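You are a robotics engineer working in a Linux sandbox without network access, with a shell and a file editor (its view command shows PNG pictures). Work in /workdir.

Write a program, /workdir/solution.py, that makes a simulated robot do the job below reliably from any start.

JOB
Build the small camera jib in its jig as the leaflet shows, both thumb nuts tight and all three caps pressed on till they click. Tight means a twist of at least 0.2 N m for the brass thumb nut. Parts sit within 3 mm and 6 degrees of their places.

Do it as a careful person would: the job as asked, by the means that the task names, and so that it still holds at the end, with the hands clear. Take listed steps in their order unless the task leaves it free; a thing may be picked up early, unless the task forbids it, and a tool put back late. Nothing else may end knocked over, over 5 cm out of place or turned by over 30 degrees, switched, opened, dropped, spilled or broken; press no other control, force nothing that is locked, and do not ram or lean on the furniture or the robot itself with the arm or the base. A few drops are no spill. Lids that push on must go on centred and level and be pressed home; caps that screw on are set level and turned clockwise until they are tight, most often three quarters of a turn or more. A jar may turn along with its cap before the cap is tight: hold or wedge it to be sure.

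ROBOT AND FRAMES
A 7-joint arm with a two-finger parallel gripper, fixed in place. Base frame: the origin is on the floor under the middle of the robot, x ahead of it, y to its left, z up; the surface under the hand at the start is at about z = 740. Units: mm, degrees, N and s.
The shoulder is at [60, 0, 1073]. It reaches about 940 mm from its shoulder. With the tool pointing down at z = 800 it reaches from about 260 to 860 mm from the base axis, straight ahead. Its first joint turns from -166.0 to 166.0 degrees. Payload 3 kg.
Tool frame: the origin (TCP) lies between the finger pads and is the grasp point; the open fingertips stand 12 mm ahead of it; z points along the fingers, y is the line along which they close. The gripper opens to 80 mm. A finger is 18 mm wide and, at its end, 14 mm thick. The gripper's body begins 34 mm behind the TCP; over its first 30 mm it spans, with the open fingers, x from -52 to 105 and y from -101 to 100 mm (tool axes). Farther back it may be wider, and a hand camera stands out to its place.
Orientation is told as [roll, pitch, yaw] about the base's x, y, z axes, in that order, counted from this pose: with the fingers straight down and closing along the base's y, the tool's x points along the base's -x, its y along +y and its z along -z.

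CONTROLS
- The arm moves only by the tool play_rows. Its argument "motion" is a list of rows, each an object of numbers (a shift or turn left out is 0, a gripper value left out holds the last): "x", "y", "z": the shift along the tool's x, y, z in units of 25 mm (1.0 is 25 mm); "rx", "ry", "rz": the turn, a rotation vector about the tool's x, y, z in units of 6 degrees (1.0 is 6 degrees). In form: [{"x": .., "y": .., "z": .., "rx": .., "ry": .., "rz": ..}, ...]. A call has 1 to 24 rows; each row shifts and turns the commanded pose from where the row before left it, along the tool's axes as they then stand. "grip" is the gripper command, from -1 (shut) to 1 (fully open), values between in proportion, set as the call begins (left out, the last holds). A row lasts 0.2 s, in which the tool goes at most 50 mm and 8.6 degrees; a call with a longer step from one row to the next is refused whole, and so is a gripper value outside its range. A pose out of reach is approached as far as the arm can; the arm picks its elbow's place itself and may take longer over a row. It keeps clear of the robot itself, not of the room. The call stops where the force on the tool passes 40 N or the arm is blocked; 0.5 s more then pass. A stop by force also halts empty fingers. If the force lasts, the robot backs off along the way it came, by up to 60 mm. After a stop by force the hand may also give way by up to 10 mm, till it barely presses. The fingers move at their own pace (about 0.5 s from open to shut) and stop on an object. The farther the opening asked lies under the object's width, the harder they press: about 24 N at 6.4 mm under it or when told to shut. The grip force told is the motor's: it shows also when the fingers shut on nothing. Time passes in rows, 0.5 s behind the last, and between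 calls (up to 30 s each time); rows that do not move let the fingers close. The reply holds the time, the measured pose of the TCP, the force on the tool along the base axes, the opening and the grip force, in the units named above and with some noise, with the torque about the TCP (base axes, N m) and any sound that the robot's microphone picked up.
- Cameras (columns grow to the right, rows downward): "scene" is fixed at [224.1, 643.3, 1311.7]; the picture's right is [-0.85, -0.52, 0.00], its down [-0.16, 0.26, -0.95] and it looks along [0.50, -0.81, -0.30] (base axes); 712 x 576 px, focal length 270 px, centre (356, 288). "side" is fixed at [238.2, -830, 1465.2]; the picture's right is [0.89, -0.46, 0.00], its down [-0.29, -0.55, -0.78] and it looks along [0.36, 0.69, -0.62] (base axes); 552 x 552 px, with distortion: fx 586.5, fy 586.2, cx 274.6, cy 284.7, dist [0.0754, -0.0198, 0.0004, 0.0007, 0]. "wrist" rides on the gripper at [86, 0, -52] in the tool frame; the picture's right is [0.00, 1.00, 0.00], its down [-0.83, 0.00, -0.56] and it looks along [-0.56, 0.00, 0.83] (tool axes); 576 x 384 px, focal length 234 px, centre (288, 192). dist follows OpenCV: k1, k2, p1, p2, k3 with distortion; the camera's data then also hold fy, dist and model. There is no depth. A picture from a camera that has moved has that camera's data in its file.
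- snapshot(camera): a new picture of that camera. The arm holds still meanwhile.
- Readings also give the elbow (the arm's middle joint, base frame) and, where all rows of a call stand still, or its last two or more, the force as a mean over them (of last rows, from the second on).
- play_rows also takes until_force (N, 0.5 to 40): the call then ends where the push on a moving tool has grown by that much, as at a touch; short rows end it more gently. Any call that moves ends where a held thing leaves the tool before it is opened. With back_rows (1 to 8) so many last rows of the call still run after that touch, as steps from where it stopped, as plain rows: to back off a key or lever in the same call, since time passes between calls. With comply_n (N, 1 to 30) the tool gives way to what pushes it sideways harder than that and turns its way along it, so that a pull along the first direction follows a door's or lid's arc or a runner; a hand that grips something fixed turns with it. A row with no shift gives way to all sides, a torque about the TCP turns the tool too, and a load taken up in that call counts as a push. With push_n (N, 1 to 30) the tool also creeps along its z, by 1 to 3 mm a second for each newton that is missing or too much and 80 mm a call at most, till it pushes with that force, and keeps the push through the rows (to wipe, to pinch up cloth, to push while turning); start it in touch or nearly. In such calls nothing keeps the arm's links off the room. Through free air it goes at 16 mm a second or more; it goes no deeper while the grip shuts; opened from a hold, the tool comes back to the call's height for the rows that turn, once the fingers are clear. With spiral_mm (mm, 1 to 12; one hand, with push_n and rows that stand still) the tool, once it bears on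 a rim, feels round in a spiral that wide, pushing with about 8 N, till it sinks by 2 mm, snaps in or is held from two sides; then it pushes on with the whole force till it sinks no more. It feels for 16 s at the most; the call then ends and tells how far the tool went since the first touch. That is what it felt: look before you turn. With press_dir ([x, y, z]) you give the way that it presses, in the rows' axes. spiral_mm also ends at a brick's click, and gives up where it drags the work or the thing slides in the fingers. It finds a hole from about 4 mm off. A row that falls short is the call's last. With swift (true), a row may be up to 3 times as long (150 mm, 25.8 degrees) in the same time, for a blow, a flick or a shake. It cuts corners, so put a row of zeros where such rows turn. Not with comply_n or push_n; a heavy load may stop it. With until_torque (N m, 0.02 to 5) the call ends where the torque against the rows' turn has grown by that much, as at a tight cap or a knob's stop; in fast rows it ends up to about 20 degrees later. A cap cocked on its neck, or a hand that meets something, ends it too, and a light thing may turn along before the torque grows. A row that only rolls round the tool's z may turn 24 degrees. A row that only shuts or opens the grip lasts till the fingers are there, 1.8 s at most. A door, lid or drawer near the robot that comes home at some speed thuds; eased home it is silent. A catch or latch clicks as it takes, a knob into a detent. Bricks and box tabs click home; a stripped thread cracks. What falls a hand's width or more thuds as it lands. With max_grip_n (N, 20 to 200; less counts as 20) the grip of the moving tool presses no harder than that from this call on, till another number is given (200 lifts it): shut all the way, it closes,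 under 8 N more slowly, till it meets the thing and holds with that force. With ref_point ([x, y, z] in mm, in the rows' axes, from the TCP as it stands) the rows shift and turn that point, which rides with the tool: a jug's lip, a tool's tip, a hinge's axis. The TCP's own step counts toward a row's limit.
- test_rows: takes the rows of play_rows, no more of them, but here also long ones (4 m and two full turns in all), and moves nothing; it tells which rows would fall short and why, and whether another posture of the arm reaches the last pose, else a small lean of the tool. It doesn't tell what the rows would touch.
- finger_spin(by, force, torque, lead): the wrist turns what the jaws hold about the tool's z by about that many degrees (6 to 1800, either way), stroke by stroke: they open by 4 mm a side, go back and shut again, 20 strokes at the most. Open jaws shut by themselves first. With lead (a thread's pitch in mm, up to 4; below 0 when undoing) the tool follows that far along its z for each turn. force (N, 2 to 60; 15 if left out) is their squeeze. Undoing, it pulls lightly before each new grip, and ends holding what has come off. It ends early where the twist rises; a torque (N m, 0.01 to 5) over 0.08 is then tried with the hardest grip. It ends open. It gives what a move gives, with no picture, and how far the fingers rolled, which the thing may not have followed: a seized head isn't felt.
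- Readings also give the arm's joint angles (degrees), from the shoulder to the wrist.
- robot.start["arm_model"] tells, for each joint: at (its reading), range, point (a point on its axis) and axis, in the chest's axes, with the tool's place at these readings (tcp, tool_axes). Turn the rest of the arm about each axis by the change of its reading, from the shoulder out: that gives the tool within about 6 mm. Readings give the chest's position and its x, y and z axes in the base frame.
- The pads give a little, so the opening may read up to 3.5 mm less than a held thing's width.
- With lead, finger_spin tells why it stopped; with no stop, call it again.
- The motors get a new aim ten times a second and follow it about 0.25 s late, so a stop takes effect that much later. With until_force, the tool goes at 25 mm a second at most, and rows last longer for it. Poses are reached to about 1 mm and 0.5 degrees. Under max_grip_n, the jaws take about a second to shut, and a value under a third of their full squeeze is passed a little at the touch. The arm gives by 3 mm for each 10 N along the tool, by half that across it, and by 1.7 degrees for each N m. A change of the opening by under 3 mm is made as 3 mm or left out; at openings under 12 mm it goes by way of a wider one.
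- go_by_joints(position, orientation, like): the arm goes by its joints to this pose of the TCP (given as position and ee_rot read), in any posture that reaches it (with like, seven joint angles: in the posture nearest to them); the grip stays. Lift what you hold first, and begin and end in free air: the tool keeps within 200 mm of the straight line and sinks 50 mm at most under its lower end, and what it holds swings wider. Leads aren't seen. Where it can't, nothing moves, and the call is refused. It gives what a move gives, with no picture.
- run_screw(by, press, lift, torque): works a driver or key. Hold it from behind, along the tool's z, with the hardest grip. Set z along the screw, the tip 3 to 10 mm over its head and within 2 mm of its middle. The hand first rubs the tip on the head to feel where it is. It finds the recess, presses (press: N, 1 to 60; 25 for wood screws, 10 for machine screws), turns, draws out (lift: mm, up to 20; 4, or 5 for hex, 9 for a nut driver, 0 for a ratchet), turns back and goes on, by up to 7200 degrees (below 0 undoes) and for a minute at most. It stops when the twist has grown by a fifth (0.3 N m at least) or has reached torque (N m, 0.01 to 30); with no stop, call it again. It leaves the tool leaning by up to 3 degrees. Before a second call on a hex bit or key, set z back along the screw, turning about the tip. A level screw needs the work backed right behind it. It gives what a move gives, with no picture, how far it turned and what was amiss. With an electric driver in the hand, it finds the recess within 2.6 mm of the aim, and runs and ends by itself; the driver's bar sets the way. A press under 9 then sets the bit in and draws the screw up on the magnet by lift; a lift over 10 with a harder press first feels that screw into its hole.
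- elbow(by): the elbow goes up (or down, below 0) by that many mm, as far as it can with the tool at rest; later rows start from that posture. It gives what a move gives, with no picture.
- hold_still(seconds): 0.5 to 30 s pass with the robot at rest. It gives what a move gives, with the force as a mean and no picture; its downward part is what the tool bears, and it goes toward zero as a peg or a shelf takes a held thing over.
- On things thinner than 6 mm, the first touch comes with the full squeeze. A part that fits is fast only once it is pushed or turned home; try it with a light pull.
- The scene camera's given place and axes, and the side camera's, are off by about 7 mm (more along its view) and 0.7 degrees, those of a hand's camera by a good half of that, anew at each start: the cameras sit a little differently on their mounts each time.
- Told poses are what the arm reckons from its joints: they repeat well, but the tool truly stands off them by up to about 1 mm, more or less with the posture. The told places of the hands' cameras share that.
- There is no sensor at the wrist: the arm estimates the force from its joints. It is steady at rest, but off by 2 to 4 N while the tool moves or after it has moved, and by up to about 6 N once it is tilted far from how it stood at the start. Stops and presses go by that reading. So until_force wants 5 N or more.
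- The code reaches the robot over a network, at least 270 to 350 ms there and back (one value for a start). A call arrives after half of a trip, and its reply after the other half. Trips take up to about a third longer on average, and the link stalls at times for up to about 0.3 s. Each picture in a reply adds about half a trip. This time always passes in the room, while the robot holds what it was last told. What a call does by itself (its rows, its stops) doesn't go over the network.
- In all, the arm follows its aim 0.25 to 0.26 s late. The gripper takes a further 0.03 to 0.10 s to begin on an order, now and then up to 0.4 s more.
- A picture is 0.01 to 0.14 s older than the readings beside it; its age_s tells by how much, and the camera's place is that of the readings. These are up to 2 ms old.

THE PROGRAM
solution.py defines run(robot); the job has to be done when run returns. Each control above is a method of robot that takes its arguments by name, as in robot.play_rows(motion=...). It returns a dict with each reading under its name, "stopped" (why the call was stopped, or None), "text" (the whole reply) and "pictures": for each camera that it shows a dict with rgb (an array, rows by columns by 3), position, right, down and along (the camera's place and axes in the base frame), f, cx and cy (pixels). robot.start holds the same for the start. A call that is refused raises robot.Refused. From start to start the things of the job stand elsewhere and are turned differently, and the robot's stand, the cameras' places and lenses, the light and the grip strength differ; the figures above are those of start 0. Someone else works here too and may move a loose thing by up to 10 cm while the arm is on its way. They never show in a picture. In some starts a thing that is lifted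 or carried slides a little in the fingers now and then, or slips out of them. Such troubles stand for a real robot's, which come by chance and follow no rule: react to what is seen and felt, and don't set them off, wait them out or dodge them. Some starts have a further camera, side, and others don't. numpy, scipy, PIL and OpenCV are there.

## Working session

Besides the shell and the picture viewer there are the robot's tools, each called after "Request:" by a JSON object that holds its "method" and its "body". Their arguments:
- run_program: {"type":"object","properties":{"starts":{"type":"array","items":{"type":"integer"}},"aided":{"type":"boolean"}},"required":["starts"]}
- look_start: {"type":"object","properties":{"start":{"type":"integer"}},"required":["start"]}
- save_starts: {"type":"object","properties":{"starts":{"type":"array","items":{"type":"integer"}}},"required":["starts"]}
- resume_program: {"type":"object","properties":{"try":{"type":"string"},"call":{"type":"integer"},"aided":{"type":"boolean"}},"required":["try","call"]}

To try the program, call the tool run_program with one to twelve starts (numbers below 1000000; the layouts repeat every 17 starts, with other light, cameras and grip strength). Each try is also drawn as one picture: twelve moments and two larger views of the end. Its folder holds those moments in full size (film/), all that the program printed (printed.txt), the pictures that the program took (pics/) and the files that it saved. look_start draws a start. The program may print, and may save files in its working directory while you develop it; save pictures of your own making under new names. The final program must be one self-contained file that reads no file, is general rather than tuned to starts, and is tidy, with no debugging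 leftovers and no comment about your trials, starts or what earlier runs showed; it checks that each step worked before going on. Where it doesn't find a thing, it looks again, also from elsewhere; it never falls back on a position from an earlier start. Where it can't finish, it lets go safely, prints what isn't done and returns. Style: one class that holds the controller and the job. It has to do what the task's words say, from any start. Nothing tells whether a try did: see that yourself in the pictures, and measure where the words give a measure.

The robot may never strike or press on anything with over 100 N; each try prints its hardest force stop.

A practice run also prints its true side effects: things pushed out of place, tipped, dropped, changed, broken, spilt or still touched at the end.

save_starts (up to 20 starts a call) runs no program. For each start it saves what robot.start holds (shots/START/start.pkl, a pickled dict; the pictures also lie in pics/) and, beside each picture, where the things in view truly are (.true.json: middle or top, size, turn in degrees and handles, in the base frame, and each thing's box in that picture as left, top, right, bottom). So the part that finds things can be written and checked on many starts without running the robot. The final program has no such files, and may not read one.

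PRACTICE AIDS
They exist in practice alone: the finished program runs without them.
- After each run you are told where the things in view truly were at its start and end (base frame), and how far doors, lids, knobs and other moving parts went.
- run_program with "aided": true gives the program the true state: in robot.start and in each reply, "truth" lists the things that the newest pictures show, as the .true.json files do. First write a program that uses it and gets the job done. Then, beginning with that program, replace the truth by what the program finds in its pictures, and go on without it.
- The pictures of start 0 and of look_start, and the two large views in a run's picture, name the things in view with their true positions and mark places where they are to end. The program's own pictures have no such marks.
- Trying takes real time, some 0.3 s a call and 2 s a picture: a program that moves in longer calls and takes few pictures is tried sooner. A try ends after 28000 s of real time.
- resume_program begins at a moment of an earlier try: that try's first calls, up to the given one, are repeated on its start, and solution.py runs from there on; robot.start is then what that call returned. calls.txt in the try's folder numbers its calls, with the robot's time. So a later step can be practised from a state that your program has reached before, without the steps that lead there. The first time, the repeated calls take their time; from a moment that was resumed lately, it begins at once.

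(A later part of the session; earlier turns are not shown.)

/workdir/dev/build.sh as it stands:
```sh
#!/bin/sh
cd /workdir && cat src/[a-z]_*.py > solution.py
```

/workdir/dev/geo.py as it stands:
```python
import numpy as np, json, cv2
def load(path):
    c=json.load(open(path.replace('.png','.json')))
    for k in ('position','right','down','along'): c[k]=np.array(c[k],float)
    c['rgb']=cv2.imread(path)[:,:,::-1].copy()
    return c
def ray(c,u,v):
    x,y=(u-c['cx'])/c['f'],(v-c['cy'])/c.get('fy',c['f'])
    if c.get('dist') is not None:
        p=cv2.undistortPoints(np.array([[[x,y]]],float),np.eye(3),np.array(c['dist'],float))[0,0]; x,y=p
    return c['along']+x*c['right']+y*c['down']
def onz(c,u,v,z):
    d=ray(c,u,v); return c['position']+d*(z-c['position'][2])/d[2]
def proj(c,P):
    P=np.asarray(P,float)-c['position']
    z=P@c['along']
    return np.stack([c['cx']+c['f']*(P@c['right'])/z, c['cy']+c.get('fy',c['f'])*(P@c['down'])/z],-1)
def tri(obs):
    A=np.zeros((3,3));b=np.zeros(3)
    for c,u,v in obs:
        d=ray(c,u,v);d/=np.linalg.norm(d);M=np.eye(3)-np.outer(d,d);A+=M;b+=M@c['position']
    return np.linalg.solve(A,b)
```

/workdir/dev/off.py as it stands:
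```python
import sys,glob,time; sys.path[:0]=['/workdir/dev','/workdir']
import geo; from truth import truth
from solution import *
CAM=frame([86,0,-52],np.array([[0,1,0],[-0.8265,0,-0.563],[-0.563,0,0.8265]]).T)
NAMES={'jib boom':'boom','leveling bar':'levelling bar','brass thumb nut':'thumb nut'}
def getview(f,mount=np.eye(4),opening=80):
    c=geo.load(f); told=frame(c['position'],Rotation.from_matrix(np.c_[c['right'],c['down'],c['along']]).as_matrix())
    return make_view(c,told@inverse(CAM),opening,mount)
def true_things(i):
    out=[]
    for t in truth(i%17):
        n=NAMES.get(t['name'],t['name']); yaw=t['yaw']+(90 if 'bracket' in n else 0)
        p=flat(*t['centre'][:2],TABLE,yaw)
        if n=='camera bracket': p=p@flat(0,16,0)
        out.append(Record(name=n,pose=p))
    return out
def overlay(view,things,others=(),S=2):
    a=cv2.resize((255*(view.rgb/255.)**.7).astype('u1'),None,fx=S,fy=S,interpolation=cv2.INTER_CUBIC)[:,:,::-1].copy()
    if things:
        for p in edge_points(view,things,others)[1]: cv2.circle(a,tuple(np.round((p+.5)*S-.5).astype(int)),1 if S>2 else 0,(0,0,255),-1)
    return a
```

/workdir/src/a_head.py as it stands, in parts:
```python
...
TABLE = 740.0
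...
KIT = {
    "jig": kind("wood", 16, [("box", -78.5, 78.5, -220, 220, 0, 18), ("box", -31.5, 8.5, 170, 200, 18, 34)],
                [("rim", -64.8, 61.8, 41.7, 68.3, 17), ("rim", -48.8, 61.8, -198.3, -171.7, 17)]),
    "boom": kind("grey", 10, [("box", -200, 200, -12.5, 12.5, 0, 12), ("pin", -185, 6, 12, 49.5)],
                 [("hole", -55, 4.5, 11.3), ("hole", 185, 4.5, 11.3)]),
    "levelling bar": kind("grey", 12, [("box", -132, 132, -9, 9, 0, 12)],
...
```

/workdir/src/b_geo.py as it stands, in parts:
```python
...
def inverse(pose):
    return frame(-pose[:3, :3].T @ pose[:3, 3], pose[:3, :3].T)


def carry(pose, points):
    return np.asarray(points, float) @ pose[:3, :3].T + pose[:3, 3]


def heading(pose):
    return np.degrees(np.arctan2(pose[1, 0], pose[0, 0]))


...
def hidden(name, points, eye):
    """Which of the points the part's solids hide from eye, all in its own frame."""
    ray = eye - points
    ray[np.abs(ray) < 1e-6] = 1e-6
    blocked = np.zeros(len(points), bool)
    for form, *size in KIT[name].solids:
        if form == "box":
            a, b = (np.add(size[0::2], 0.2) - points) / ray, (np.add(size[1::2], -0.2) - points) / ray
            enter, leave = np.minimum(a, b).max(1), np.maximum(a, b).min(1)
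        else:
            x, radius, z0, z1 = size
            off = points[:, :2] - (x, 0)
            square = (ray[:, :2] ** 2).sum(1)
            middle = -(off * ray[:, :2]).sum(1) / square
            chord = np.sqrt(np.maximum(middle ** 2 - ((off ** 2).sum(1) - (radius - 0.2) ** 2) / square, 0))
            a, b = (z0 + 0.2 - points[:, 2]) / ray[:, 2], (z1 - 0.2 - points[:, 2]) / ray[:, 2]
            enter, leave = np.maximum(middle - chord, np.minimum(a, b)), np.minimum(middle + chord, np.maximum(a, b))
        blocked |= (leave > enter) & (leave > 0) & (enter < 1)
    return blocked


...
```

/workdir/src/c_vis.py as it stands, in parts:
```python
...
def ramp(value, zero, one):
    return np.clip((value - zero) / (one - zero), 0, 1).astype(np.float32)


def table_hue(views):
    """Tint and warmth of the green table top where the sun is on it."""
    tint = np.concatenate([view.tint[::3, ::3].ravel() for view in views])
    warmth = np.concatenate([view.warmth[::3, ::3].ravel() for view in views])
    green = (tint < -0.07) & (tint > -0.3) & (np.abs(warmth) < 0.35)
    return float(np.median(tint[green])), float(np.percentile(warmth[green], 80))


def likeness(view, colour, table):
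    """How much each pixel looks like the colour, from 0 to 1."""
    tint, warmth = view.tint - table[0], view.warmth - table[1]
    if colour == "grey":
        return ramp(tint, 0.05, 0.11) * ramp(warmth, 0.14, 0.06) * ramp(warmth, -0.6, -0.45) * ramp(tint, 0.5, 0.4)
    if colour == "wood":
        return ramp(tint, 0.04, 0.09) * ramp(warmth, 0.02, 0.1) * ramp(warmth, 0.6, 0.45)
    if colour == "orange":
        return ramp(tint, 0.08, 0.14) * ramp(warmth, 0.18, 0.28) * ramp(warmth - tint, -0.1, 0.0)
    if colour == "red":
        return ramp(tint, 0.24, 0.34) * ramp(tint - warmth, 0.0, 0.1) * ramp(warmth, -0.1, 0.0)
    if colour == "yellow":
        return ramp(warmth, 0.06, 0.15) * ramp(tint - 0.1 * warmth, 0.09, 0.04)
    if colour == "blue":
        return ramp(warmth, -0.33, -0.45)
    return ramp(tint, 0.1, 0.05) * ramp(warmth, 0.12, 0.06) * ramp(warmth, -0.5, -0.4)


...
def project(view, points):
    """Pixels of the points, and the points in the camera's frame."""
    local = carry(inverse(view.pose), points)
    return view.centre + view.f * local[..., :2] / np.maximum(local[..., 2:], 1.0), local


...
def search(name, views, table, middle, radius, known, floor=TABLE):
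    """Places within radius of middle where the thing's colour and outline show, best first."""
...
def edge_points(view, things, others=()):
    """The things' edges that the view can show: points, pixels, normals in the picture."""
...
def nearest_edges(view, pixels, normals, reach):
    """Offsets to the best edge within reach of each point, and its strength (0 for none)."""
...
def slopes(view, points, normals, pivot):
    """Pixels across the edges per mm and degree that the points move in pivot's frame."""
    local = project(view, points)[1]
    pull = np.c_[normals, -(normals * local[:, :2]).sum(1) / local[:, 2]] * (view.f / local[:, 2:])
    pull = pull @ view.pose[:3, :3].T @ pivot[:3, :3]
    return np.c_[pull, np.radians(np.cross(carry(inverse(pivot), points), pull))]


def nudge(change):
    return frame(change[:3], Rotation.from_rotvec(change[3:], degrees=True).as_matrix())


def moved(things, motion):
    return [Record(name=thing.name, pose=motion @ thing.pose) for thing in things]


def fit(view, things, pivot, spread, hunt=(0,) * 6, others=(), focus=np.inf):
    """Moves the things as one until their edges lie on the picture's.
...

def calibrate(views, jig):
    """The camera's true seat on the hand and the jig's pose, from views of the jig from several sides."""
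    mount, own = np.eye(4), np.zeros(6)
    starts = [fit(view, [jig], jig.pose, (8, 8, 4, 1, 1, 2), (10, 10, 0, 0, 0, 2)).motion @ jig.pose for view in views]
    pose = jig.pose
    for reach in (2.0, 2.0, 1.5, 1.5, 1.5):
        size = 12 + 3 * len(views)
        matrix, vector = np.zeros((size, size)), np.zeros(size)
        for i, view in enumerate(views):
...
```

View /tmp/a.png

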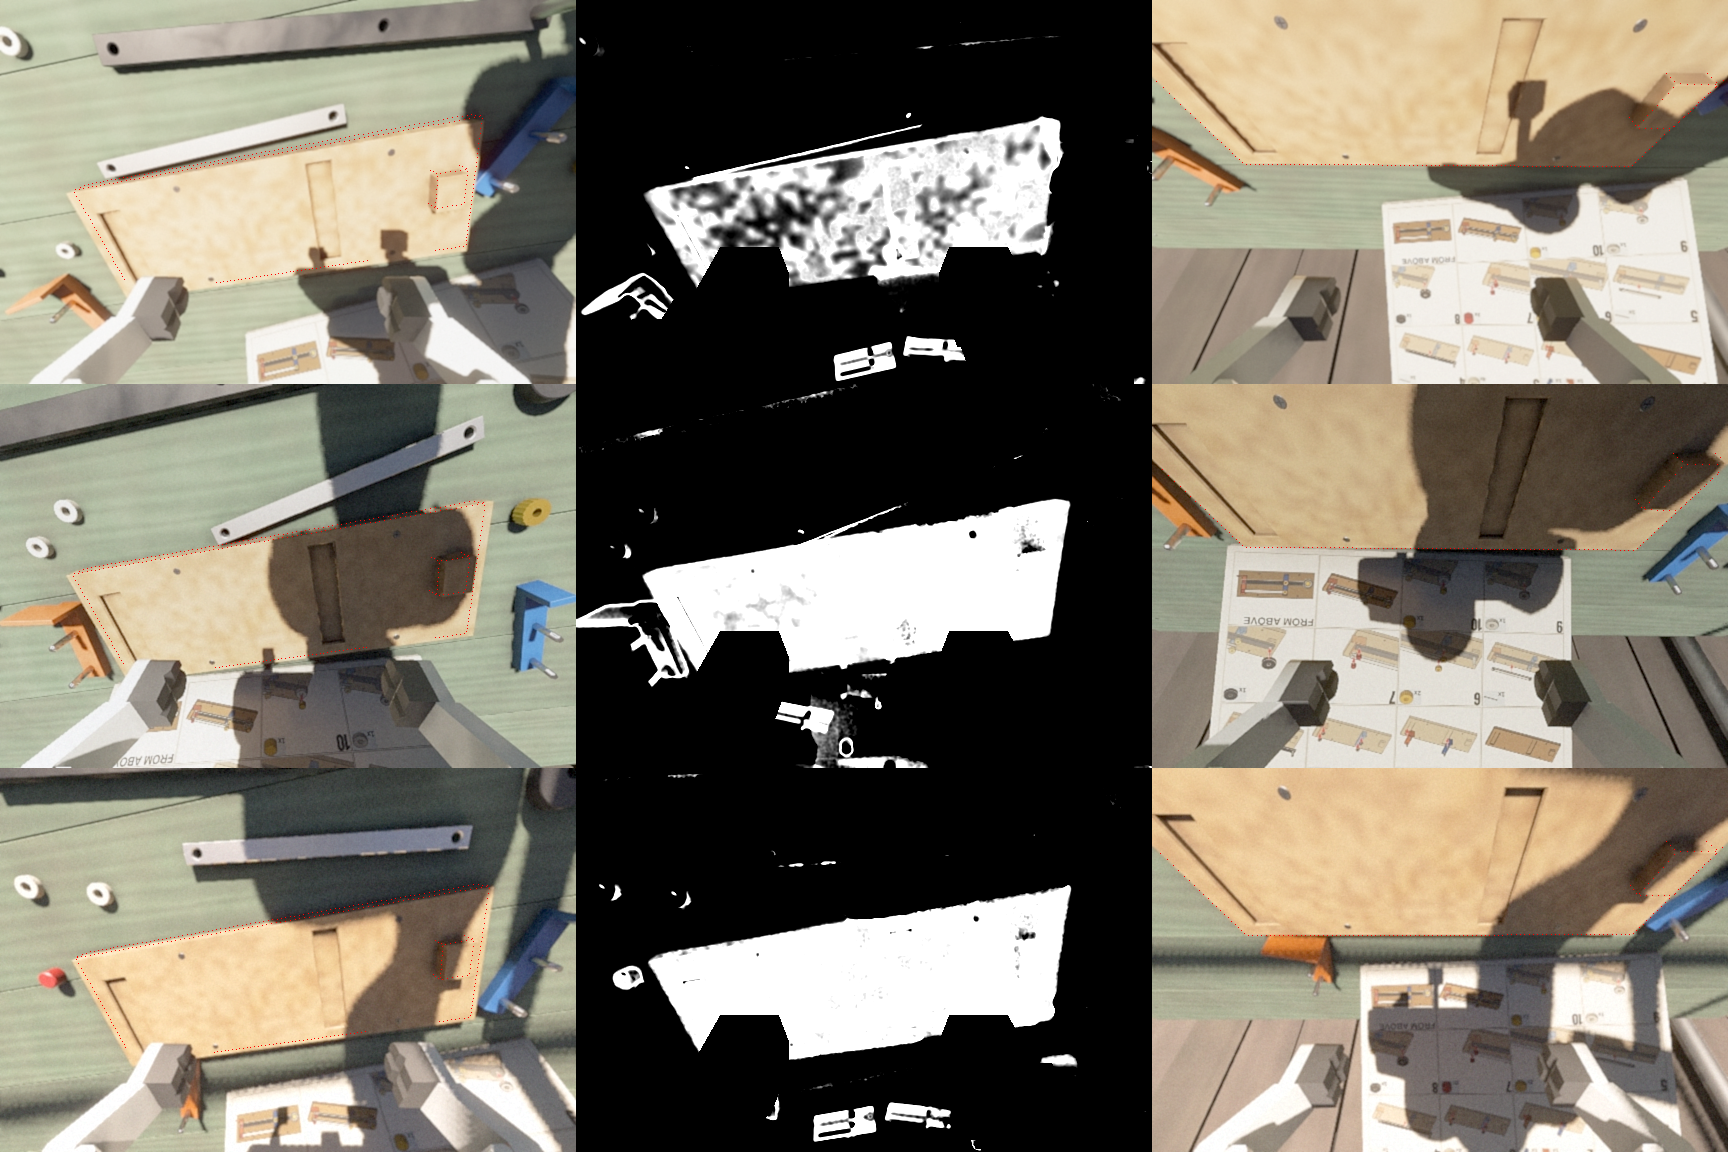

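```bash
cd /workdir && python3 - <<'E'
import re
s=open('src/b_geo.py').read()
s=s.replace('''    ray = eye - points
    ray[np.abs''','''    points = points + (0, 0, 1.0) * ((points[:, 2:] < KIT[name].height) & (points[:, 2:] > KIT[name].height - 1.05))
    ray = eye - points
    ray[np.abs''')
open('src/b_geo.py','w').write(s)
s=open('src/c_vis.py').read()
s=s.replace("ramp(tint, 0.04, 0.09) * ramp(warmth, 0.02, 0.1) * ramp(warmth, 0.6, 0.45)","ramp(tint, 0.03, 0.07) * ramp(warmth, -0.04, 0.03) * ramp(warmth, 0.7, 0.55)")
s=s[:s.index('def calibrate')]+'''def calibrate(views, jig, zoom=1e-4):
    """The camera's true seat on the hand and the jig's pose, from views of the jig from several sides."""
    own, pose, size = np.zeros(6), jig.pose, 13 + 3 * len(views)
    spread = np.r_[3, 3, 5, 0.5, 0.5, 0.5, 50, 50, 2, 0.05, 0.05, 10, zoom, [0.25] * (size - 13)]
    scale = 0.0
    for far in (12, 6, 3, 1.5, 0):
        matrix, vector, shares = np.diag(spread ** -2.0), np.zeros(size), []
        vector[:6] = -own
        vector[8:11] = TABLE - pose[2, 3], -np.degrees(pose[2, 1]), np.degrees(pose[2, 0])
        vector[12] = -scale
        vector /= spread ** 2
        for i, view in enumerate(views):
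            view.pose = view.told @ nudge(own)
            view.f = 233.7 * (1 + scale)
            jig = Record(name="jig", pose=pose)
            alone = fit(view, [jig], pose, (8, 8, 8, 1, 1, 2), (far, far, 0.75 * far, 0, 0, far / 8))
            shares.append(alone.share)
            if alone.share < 0.55:
                continue
            points, pixels, normals = edge_points(view, moved([jig], alone.motion))
            miss, strength = nearest_edges(view, pixels, normals, 1.5)
            weight = 0.5 * strength / (1 + (miss / 0.5) ** 2)
            points = carry(inverse(alone.motion), points)
            miss = miss + ((pixels - project(view, points)[0]) * normals).sum(1)
            rate = np.zeros((len(points), size))
            rate[:, :6] = -slopes(view, points, normals, view.pose)
            rate[:, 6:12] = slopes(view, points, normals, pose)
            rate[:, 12] = ((pixels - view.centre) * normals).sum(1)
            rate[:, 13 + 3 * i:16 + 3 * i] = rate[:, 6:9]
            matrix += rate.T * weight @ rate
            vector += rate.T * weight @ miss
        step = np.linalg.solve(matrix, vector)
        own, pose, scale = own + step[:6], pose @ nudge(step[6:12]), scale + step[12]
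    return nudge(own), pose, own, step[13:], scale, shares, np.sqrt(np.diag(np.linalg.inv(matrix)))
'''
open('src/c_vis.py','w').write(s)
E
dev/build.sh; cat > /tmp/t1.py <<'E'
import sys; sys.path.insert(0,'/workdir/dev')
from off import *
import pickle
np.set_printoptions(precision=2,suppress=True,linewidth=200)
res={}
for i in range(1,10):
    fs=sorted(glob.glob(f'/workdir/runs/006_start{i}/pics/*wrist.png'))[1:]
    V=[getview(f) for f in fs]; tb=table_hue(V[:6]); t=time.time()
    jig=search('jig',V[:6],tb,(650,-100),400,[])[0]; t1=time.time()
    print(i,jig.pose[:2,3],round(heading(jig.pose),1),round(jig.score,2))
    for zoom in (0.03,1e-5):
        mount,pose,own,per,sc,sh,sd=calibrate(V[6:]+[V[4]],jig,zoom); t2=time.time()
        print('   ',pose[:3,3],round(heading(pose),2),own,np.abs(per).max().round(2),round(sc*100,2),np.array(sh))
    res[i]=(mount,pose,tb)
print(sd[:13])
pickle.dump(res,open('/tmp/cal.pkl','wb'))
E
python3 /tmp/t1.py
```

```text
1 [ 750. -128.] -1.2 0.6
    [ 750.   -129.52  739.1 ] 0.03 [ 2.67 -2.13  8.31 -0.12 -0.39  0.  ] 0.35 0.31 [0.9  0.8  0.78 0.79 0.78 0.82]
    [ 749.97 -129.55  739.09] 0.03 [ 2.66 -1.99  9.   -0.08 -0.39 -0.  ] 0.36 0.0 [0.9  0.79 0.78 0.79 0.79 0.82]
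2 [ 750. -128.] -1.2 0.72
    [ 750.82 -129.82  738.74] 0.08 [ 2.7  -1.81  2.7   0.04 -0.46  0.  ] 0.24 -0.17 [0.87 0.79 0.82 0.84 0.88 0.89]
    [ 750.82 -129.82  738.68] 0.07 [ 2.71 -1.92  2.36  0.02 -0.46  0.  ] 0.24 -0.0 [0.87 0.79 0.82 0.84 0.88 0.89]
3 [ 750. -132.] -1.2 0.74
    [ 751.99 -131.03  739.86] 0.21 [ 4.19  1.86 -3.58  0.04  0.    0.78] 0.29 0.32 [0.94 0.88 0.91 0.88 0.9  0.86]
    [ 751.98 -131.05  739.93] 0.21 [ 4.18  2.03 -2.91  0.07  0.    0.77] 0.29 0.0 [0.94 0.88 0.91 0.89 0.89 0.86]
4 [ 750. -128.] -1.2 0.66
    [ 749.33 -130.11  739.39] 0.02 [-1.42 -2.54  4.69  0.19  0.06  0.08] 0.17 0.16 [0.85 0.72 0.74 0.72 0.75 0.74]
    [ 749.33 -130.12  739.44] 0.02 [-1.41 -2.45  4.99  0.21  0.06  0.08] 0.17 0.0 [0.85 0.72 0.73 0.72 0.75 0.74]
5 [ 750. -132.] -1.2 0.59
    [ 750.95 -130.53  738.83] 0.0 [ 1.85 -3.63  4.89  0.02  0.08 -0.29] 0.25 0.57 [0.89 0.76 0.82 0.78 0.82 0.82]
    [ 750.95 -130.58  739.03] 0.01 [ 1.82 -3.3   5.97  0.08  0.08 -0.29] 0.31 0.0 [0.89 0.76 0.8  0.78 0.81 0.81]
6 [ 750. -128.] 0.0 0.7
    [ 749.79 -130.03  739.47] 0.12 [ 0.84  1.11  2.93  0.17 -0.33 -0.  ] 0.31 0.03 [0.87 0.82 0.85 0.83 0.86 0.88]
    [ 749.79 -130.03  739.48] 0.12 [ 0.84  1.13  2.98  0.17 -0.33 -0.  ] 0.31 0.0 [0.87 0.82 0.85 0.83 0.86 0.88]
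7 [ 746. -124.] 1.2 0.74
    [ 749.49 -130.01  737.99] 0.02 [-2.97  1.77  3.04  0.28 -0.39 -0.38] 0.25 0.0 [0.92 0.86 0.89 0.89 0.92 0.87]
    [ 749.49 -130.01  737.99] 0.02 [-2.97  1.77  3.05  0.28 -0.39 -0.38] 0.25 0.0 [0.92 0.86 0.89 0.89 0.92 0.87]
8 [ 746. -128.] -1.2 0.64
    [ 749.62 -129.89  739.43] 0.07 [-0.23  0.99  1.6  -0.11 -0.26 -0.16] 0.18 0.54 [0.85 0.73 0.78 0.74 0.79 0.72]
    [ 749.61 -129.93  739.59] 0.07 [-0.21  1.29  2.68 -0.05 -0.27 -0.16] 0.24 0.0 [0.85 0.73 0.78 0.74 0.8  0.71]
9 [ 746. -128.] -1.2 0.62
    [ 750.76 -129.36  739.08] 0.09 [ 1.15 -0.3   7.37 -0.06  0.08  0.02] 0.28 0.33 [0.88 0.83 0.88 0.88 0.91 0.89]
    [ 750.75 -129.41  739.18] 0.09 [ 1.12 -0.16  8.01 -0.03  0.08  0.02] 0.29 0.0 [0.88 0.83 0.87 0.88 0.9  0.89]
[0.29 0.38 0.43 0.06 0.06 0.07 0.16 0.19 0.5  0.04 0.04 0.08 0.  ]
```

```bash
cd /workdir && ls -la . src dev runs && cat src/a_head.py src/b_geo.py
```

```text
.:
total 60
drwxr-xr-x  8 agent agent  4096 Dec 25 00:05 .
drwxr-xr-x 22 root  root   4096 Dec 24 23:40 ..
drwxr-xr-x  2 agent agent  4096 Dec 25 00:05 dev
drwxr-xr-x  2 agent agent  4096 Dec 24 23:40 pics
drwxr-xr-x 15 agent agent  4096 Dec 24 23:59 runs
drwxr-xr-x 19 agent agent  4096 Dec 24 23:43 shots
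-rw-r--r--  1 agent agent 23391 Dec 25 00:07 solution.py
drwxr-xr-x  2 agent agent  4096 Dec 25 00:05 src
drwxr-xr-x  3 agent agent  4096 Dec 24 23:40 start0

dev:
total 40
drwxr-xr-x 2 agent agent 4096 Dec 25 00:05 .
drwxr-xr-x 8 agent agent 4096 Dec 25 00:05 ..
-rw-r--r-- 1 agent agent 1779 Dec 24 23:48 base.py
-rwxr-xr-x 1 agent agent   58 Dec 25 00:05 build.sh
-rw-r--r-- 1 agent agent  951 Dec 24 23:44 geo.py
-rw-r--r-- 1 agent agent 5485 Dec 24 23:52 meas.py
-rw-r--r-- 1 agent agent  679 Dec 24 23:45 mont.py
-rw-r--r-- 1 agent agent 1122 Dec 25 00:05 off.py
-rw-r--r-- 1 agent agent  258 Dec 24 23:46 truth.py

runs:
total 60
drwxr-xr-x 15 agent agent 4096 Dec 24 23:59 .
drwxr-xr-x  8 agent agent 4096 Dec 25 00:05 ..
drwxr-xr-x  3 agent agent 4096 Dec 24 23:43 002_start1
drwxr-xr-x  4 agent agent 4096 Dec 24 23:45 003_start0
drwxr-xr-x  4 agent agent 4096 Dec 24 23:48 004_start0
drwxr-xr-x  4 agent agent 4096 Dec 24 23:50 005_start0
drwxr-xr-x  4 agent agent 4096 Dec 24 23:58 006_start1
drwxr-xr-x  4 agent agent 4096 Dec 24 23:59 006_start2
drwxr-xr-x  4 agent agent 4096 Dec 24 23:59 006_start3
drwxr-xr-x  4 agent agent 4096 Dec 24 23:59 006_start4
drwxr-xr-x  4 agent agent 4096 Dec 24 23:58 006_start5
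drwxr-xr-x  4 agent agent 4096 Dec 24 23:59 006_start6
drwxr-xr-x  4 agent agent 4096 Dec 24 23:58 006_start7
drwxr-xr-x  4 agent agent 4096 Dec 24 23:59 006_start8
drwxr-xr-x  4 agent agent 4096 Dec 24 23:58 006_start9

src:
total 36
drwxr-xr-x 2 agent agent  4096 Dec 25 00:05 .
drwxr-xr-x 8 agent agent  4096 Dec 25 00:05 ..
-rw-r--r-- 1 agent agent  2624 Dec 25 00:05 a_head.py
-rw-r--r-- 1 agent agent  5661 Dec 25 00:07 b_geo.py
-rw-r--r-- 1 agent agent 15106 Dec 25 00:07 c_vis.py
"""Builds the small camera jib in its jig, guided by the wrist camera and by touch.

Lengths are mm, angles degrees, forces N. A pose is a 4 x 4 matrix; a part's own
frame stands in the middle of its foot, with x along its length.
"""
import itertools
from types import SimpleNamespace as Record

import cv2
import numpy as np
from scipy.ndimage import gaussian_filter1d
from scipy.spatial.transform import Rotation

TABLE = 740.0

# ---------------------------------------------------------------- the kit
# Solids are ("box", x0, x1, y0, y1, z0, z1), or ("disc" | "pin", x, radius, z0, z1).
# Marks are further edges: ("hole", x, radius, z) or ("rim", x0, x1, y0, y1, z).


def kind(colour, level, solids, marks=(), count=1):
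    """level is the height at which the part's colour patch lies around its middle."""
    first = solids[0]
    is_round = first[0] == "disc"
    half = (first[2], first[2]) if is_round else (first[2], first[4])
    return Record(colour=colour, level=level, solids=solids, marks=marks, count=count,
                  round=is_round, half=half, height=first[-1])


KIT = {
    "jig": kind("wood", 16, [("box", -78.5, 78.5, -220, 220, 0, 18), ("box", -31.5, 8.5, 170, 200, 18, 34)],
                [("rim", -64.8, 61.8, 41.7, 68.3, 17), ("rim", -48.8, 61.8, -198.3, -171.7, 17)]),
    "boom": kind("grey", 10, [("box", -200, 200, -12.5, 12.5, 0, 12), ("pin", -185, 6, 12, 49.5)],
                 [("hole", -55, 4.5, 11.3), ("hole", 185, 4.5, 11.3)]),
    "levelling bar": kind("grey", 12, [("box", -132, 132, -9, 9, 0, 12)],
                          [("hole", -120, 4.5, 11.3), ("hole", 120, 4.5, 11.3)]),
    "mast bracket": kind("blue", 9, [("box", -62, 62, -12.5, 12.5, 0, 12), ("box", -62, -54.5, -12.5, 12.5, 12, 38.5),
                                     ("pin", -10, 4, 12, 42), ("pin", 45, 4, 12, 42)]),
    "camera bracket": kind("orange", 9, [("box", -54, 54, -12.5, 12.5, 0, 12), ("box", -54, -49, -44.5, 12.5, 7, 42),
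                                         ("pin", -18, 4, 12, 45), ("pin", 37, 4, 12, 45)]),
    "large counterweight": kind("grey", 10, [("disc", 0, 28, 0, 14)], [("hole", 0, 6.4, 13.3)]),
    "small counterweight": kind("grey", 11, [("disc", 0, 22, 0, 12)], [("hole", 0, 6.4, 11.3)]),
    "post cap": kind("yellow", 9, [("disc", 0, 14, 0, 16.8)]),
    "thumb nut": kind("yellow", 9, [("disc", 0, 12.7, 0, 16)], [("hole", 0, 3.9, 16)], count=2),
    "pin cap": kind("red", 7, [("disc", 0, 10, 0, 14.5)], count=2),
    "spacer": kind("grey", 5, [("disc", 0, 11, 0, 8)], [("hole", 0, 4.3, 7.3)], count=4),
}
LEAFLET = Record(depth=192.0, width=440.0, height=266.0)


# ---------------------------------------------------------------- geometry

def turn(axis, degrees):
    return Rotation.from_euler(axis, degrees, degrees=True).as_matrix()


def frame(position, rotation=np.eye(3)):
    pose = np.eye(4)
    pose[:3, :3], pose[:3, 3] = rotation, position
    return pose


def flat(x, y, z, yaw=0.0):
    return frame((x, y, z), turn("z", yaw))


def inverse(pose):
    return frame(-pose[:3, :3].T @ pose[:3, 3], pose[:3, :3].T)


def carry(pose, points):
    return np.asarray(points, float) @ pose[:3, :3].T + pose[:3, 3]


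def heading(pose):
    return np.degrees(np.arctan2(pose[1, 0], pose[0, 0]))


def slant(pose):
    return np.degrees(np.arccos(np.clip(pose[2, 2], -1, 1)))


def wrap(degrees):
    return (degrees + 180.0) % 360.0 - 180.0


def apart(a, b):
    """Distance of two poses, seen from above."""
    return np.linalg.norm(a[:2, 3] - b[:2, 3])


def corners(box):
    return np.array(list(itertools.product(box[0:2], box[2:4], box[4:6])), float)


def line(a, b, step):
    a, b = np.array(a, float), np.array(b, float)
    length = np.linalg.norm(b - a)
    count = max(2, int(length / step))
    return a + np.outer((np.arange(count) + 0.5) / count, b - a), np.tile((b - a) / length, (count, 1))


def circle(x, radius, z, step):
    angle = np.linspace(0, 2 * np.pi, max(16, int(2 * np.pi * radius / step)), endpoint=False)
    cos, sin = np.cos(angle), np.sin(angle)
    return np.c_[x + radius * cos, radius * sin, z + 0 * cos], np.c_[-sin, cos, 0 * cos]


def rectangle(x0, x1, y0, y1, z, step):
    ends = [(x0, y0, z), (x1, y0, z), (x1, y1, z), (x0, y1, z)]
    return [line(ends[i - 1], ends[i], step) for i in range(4)]


def edges(name, eye):
    """Points and directions of a part's edges as they show from eye, in its own frame."""
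    shape = KIT[name]
    step = 2.0 if shape.round else 5.0 if name == "jig" else 3.0
    found = []
    for form, *size in list(shape.solids) + list(shape.marks):
        if form == "box":
            found += rectangle(*size[:4], size[5], step)
            if size[4] < shape.height:
                found += rectangle(*size[:4], size[4], step)
            found += [line((x, y, size[4]), (x, y, size[5]), step) for x in size[:2] for y in size[2:4]]
        elif form == "rim":
            found += rectangle(*size, 2.5)
        elif form == "hole":
            found.append(circle(*size, 1.5))
        else:
            x, radius, z0, z1 = size
            if form == "disc":
                found += [circle(x, radius, z0, step), circle(x, radius, z1, step)]
            way = eye[:2] - (x, 0)
            spread = np.arccos(min(1.0, radius / (np.linalg.norm(way) + 1e-9)))
            for angle in np.arctan2(way[1], way[0]) + np.array([-spread, spread]):
                side = (x + radius * np.cos(angle), radius * np.sin(angle))
                found.append(line((*side, z0), (*side, z1 - 2 * (form == "pin")), 2.0))
    return np.vstack([f[0] for f in found]), np.vstack([f[1] for f in found])


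def hidden(name, points, eye):
    """Which of the points the part's solids hide from eye, all in its own frame."""
    points = points + (0, 0, 1.0) * ((points[:, 2:] < KIT[name].height) & (points[:, 2:] > KIT[name].height - 1.05))
    ray = eye - points
    ray[np.abs(ray) < 1e-6] = 1e-6
    blocked = np.zeros(len(points), bool)
    for form, *size in KIT[name].solids:
        if form == "box":
            a, b = (np.add(size[0::2], 0.2) - points) / ray, (np.add(size[1::2], -0.2) - points) / ray
            enter, leave = np.minimum(a, b).max(1), np.maximum(a, b).min(1)
        else:
            x, radius, z0, z1 = size
            off = points[:, :2] - (x, 0)
            square = (ray[:, :2] ** 2).sum(1)
            middle = -(off * ray[:, :2]).sum(1) / square
            chord = np.sqrt(np.maximum(middle ** 2 - ((off ** 2).sum(1) - (radius - 0.2) ** 2) / square, 0))
            a, b = (z0 + 0.2 - points[:, 2]) / ray[:, 2], (z1 - 0.2 - points[:, 2]) / ray[:, 2]
            enter, leave = np.maximum(middle - chord, np.minimum(a, b)), np.minimum(middle + chord, np.maximum(a, b))
        blocked |= (leave > enter) & (leave > 0) & (enter < 1)
    return blocked


def skins(name):
    """For each solid of a thing, points that cover it, in its own frame."""
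    if name == "leaflet":
        back, side = LEAFLET.depth / 2, LEAFLET.width / 2
        return [np.vstack([edge[0] for z in np.arange(0, LEAFLET.height - 5, 10.0) for edge in rectangle(
            -back * (1 - z / LEAFLET.height), back * (1 - z / LEAFLET.height), -side, side, z, 12.0)])]
    clouds = []
    for form, *size in KIT[name].solids:
        if form == "box":
            step = 8.0 if size[3] - size[2] > 100 else 5.0
            axes = [np.linspace(a, b, int((b - a) / step) + 2) for a, b in zip(size[0::2], size[1::2])]
            grid = np.array(list(itertools.product(*axes)))
            clouds.append(grid[(grid[:, 2] == size[5]) | np.isin(grid[:, 0], size[:2]) | np.isin(grid[:, 1], size[2:4])])
        else:
            x, radius, z0, z1 = size
            rings = [circle(x, radius, z, 4.0)[0] for z in np.linspace(z0, z1, int((z1 - z0) / 8) + 2)]
            clouds.append(np.vstack(rings + [circle(x, radius / 2, z1, 6.0)[0]]))
    return clouds


SKINS = {name: skins(name) for name in [*KIT, "leaflet"]}


def finger_boxes(opening):
    """The fingers as boxes (x0, x1, y0, y1, z0, z1) in the tool's frame."""
    h = opening / 2
    steps = [(9, h, h + 14, -9, 12), (9.5, h + 2, h + 19, -17, -9), (10.5, h + 5, h + 27, -34, -17)]
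    return [(-x, x, *sorted((side * y0, side * y1)), z0, z1) for x, y0, y1, z0, z1 in steps for side in (1, -1)]
```

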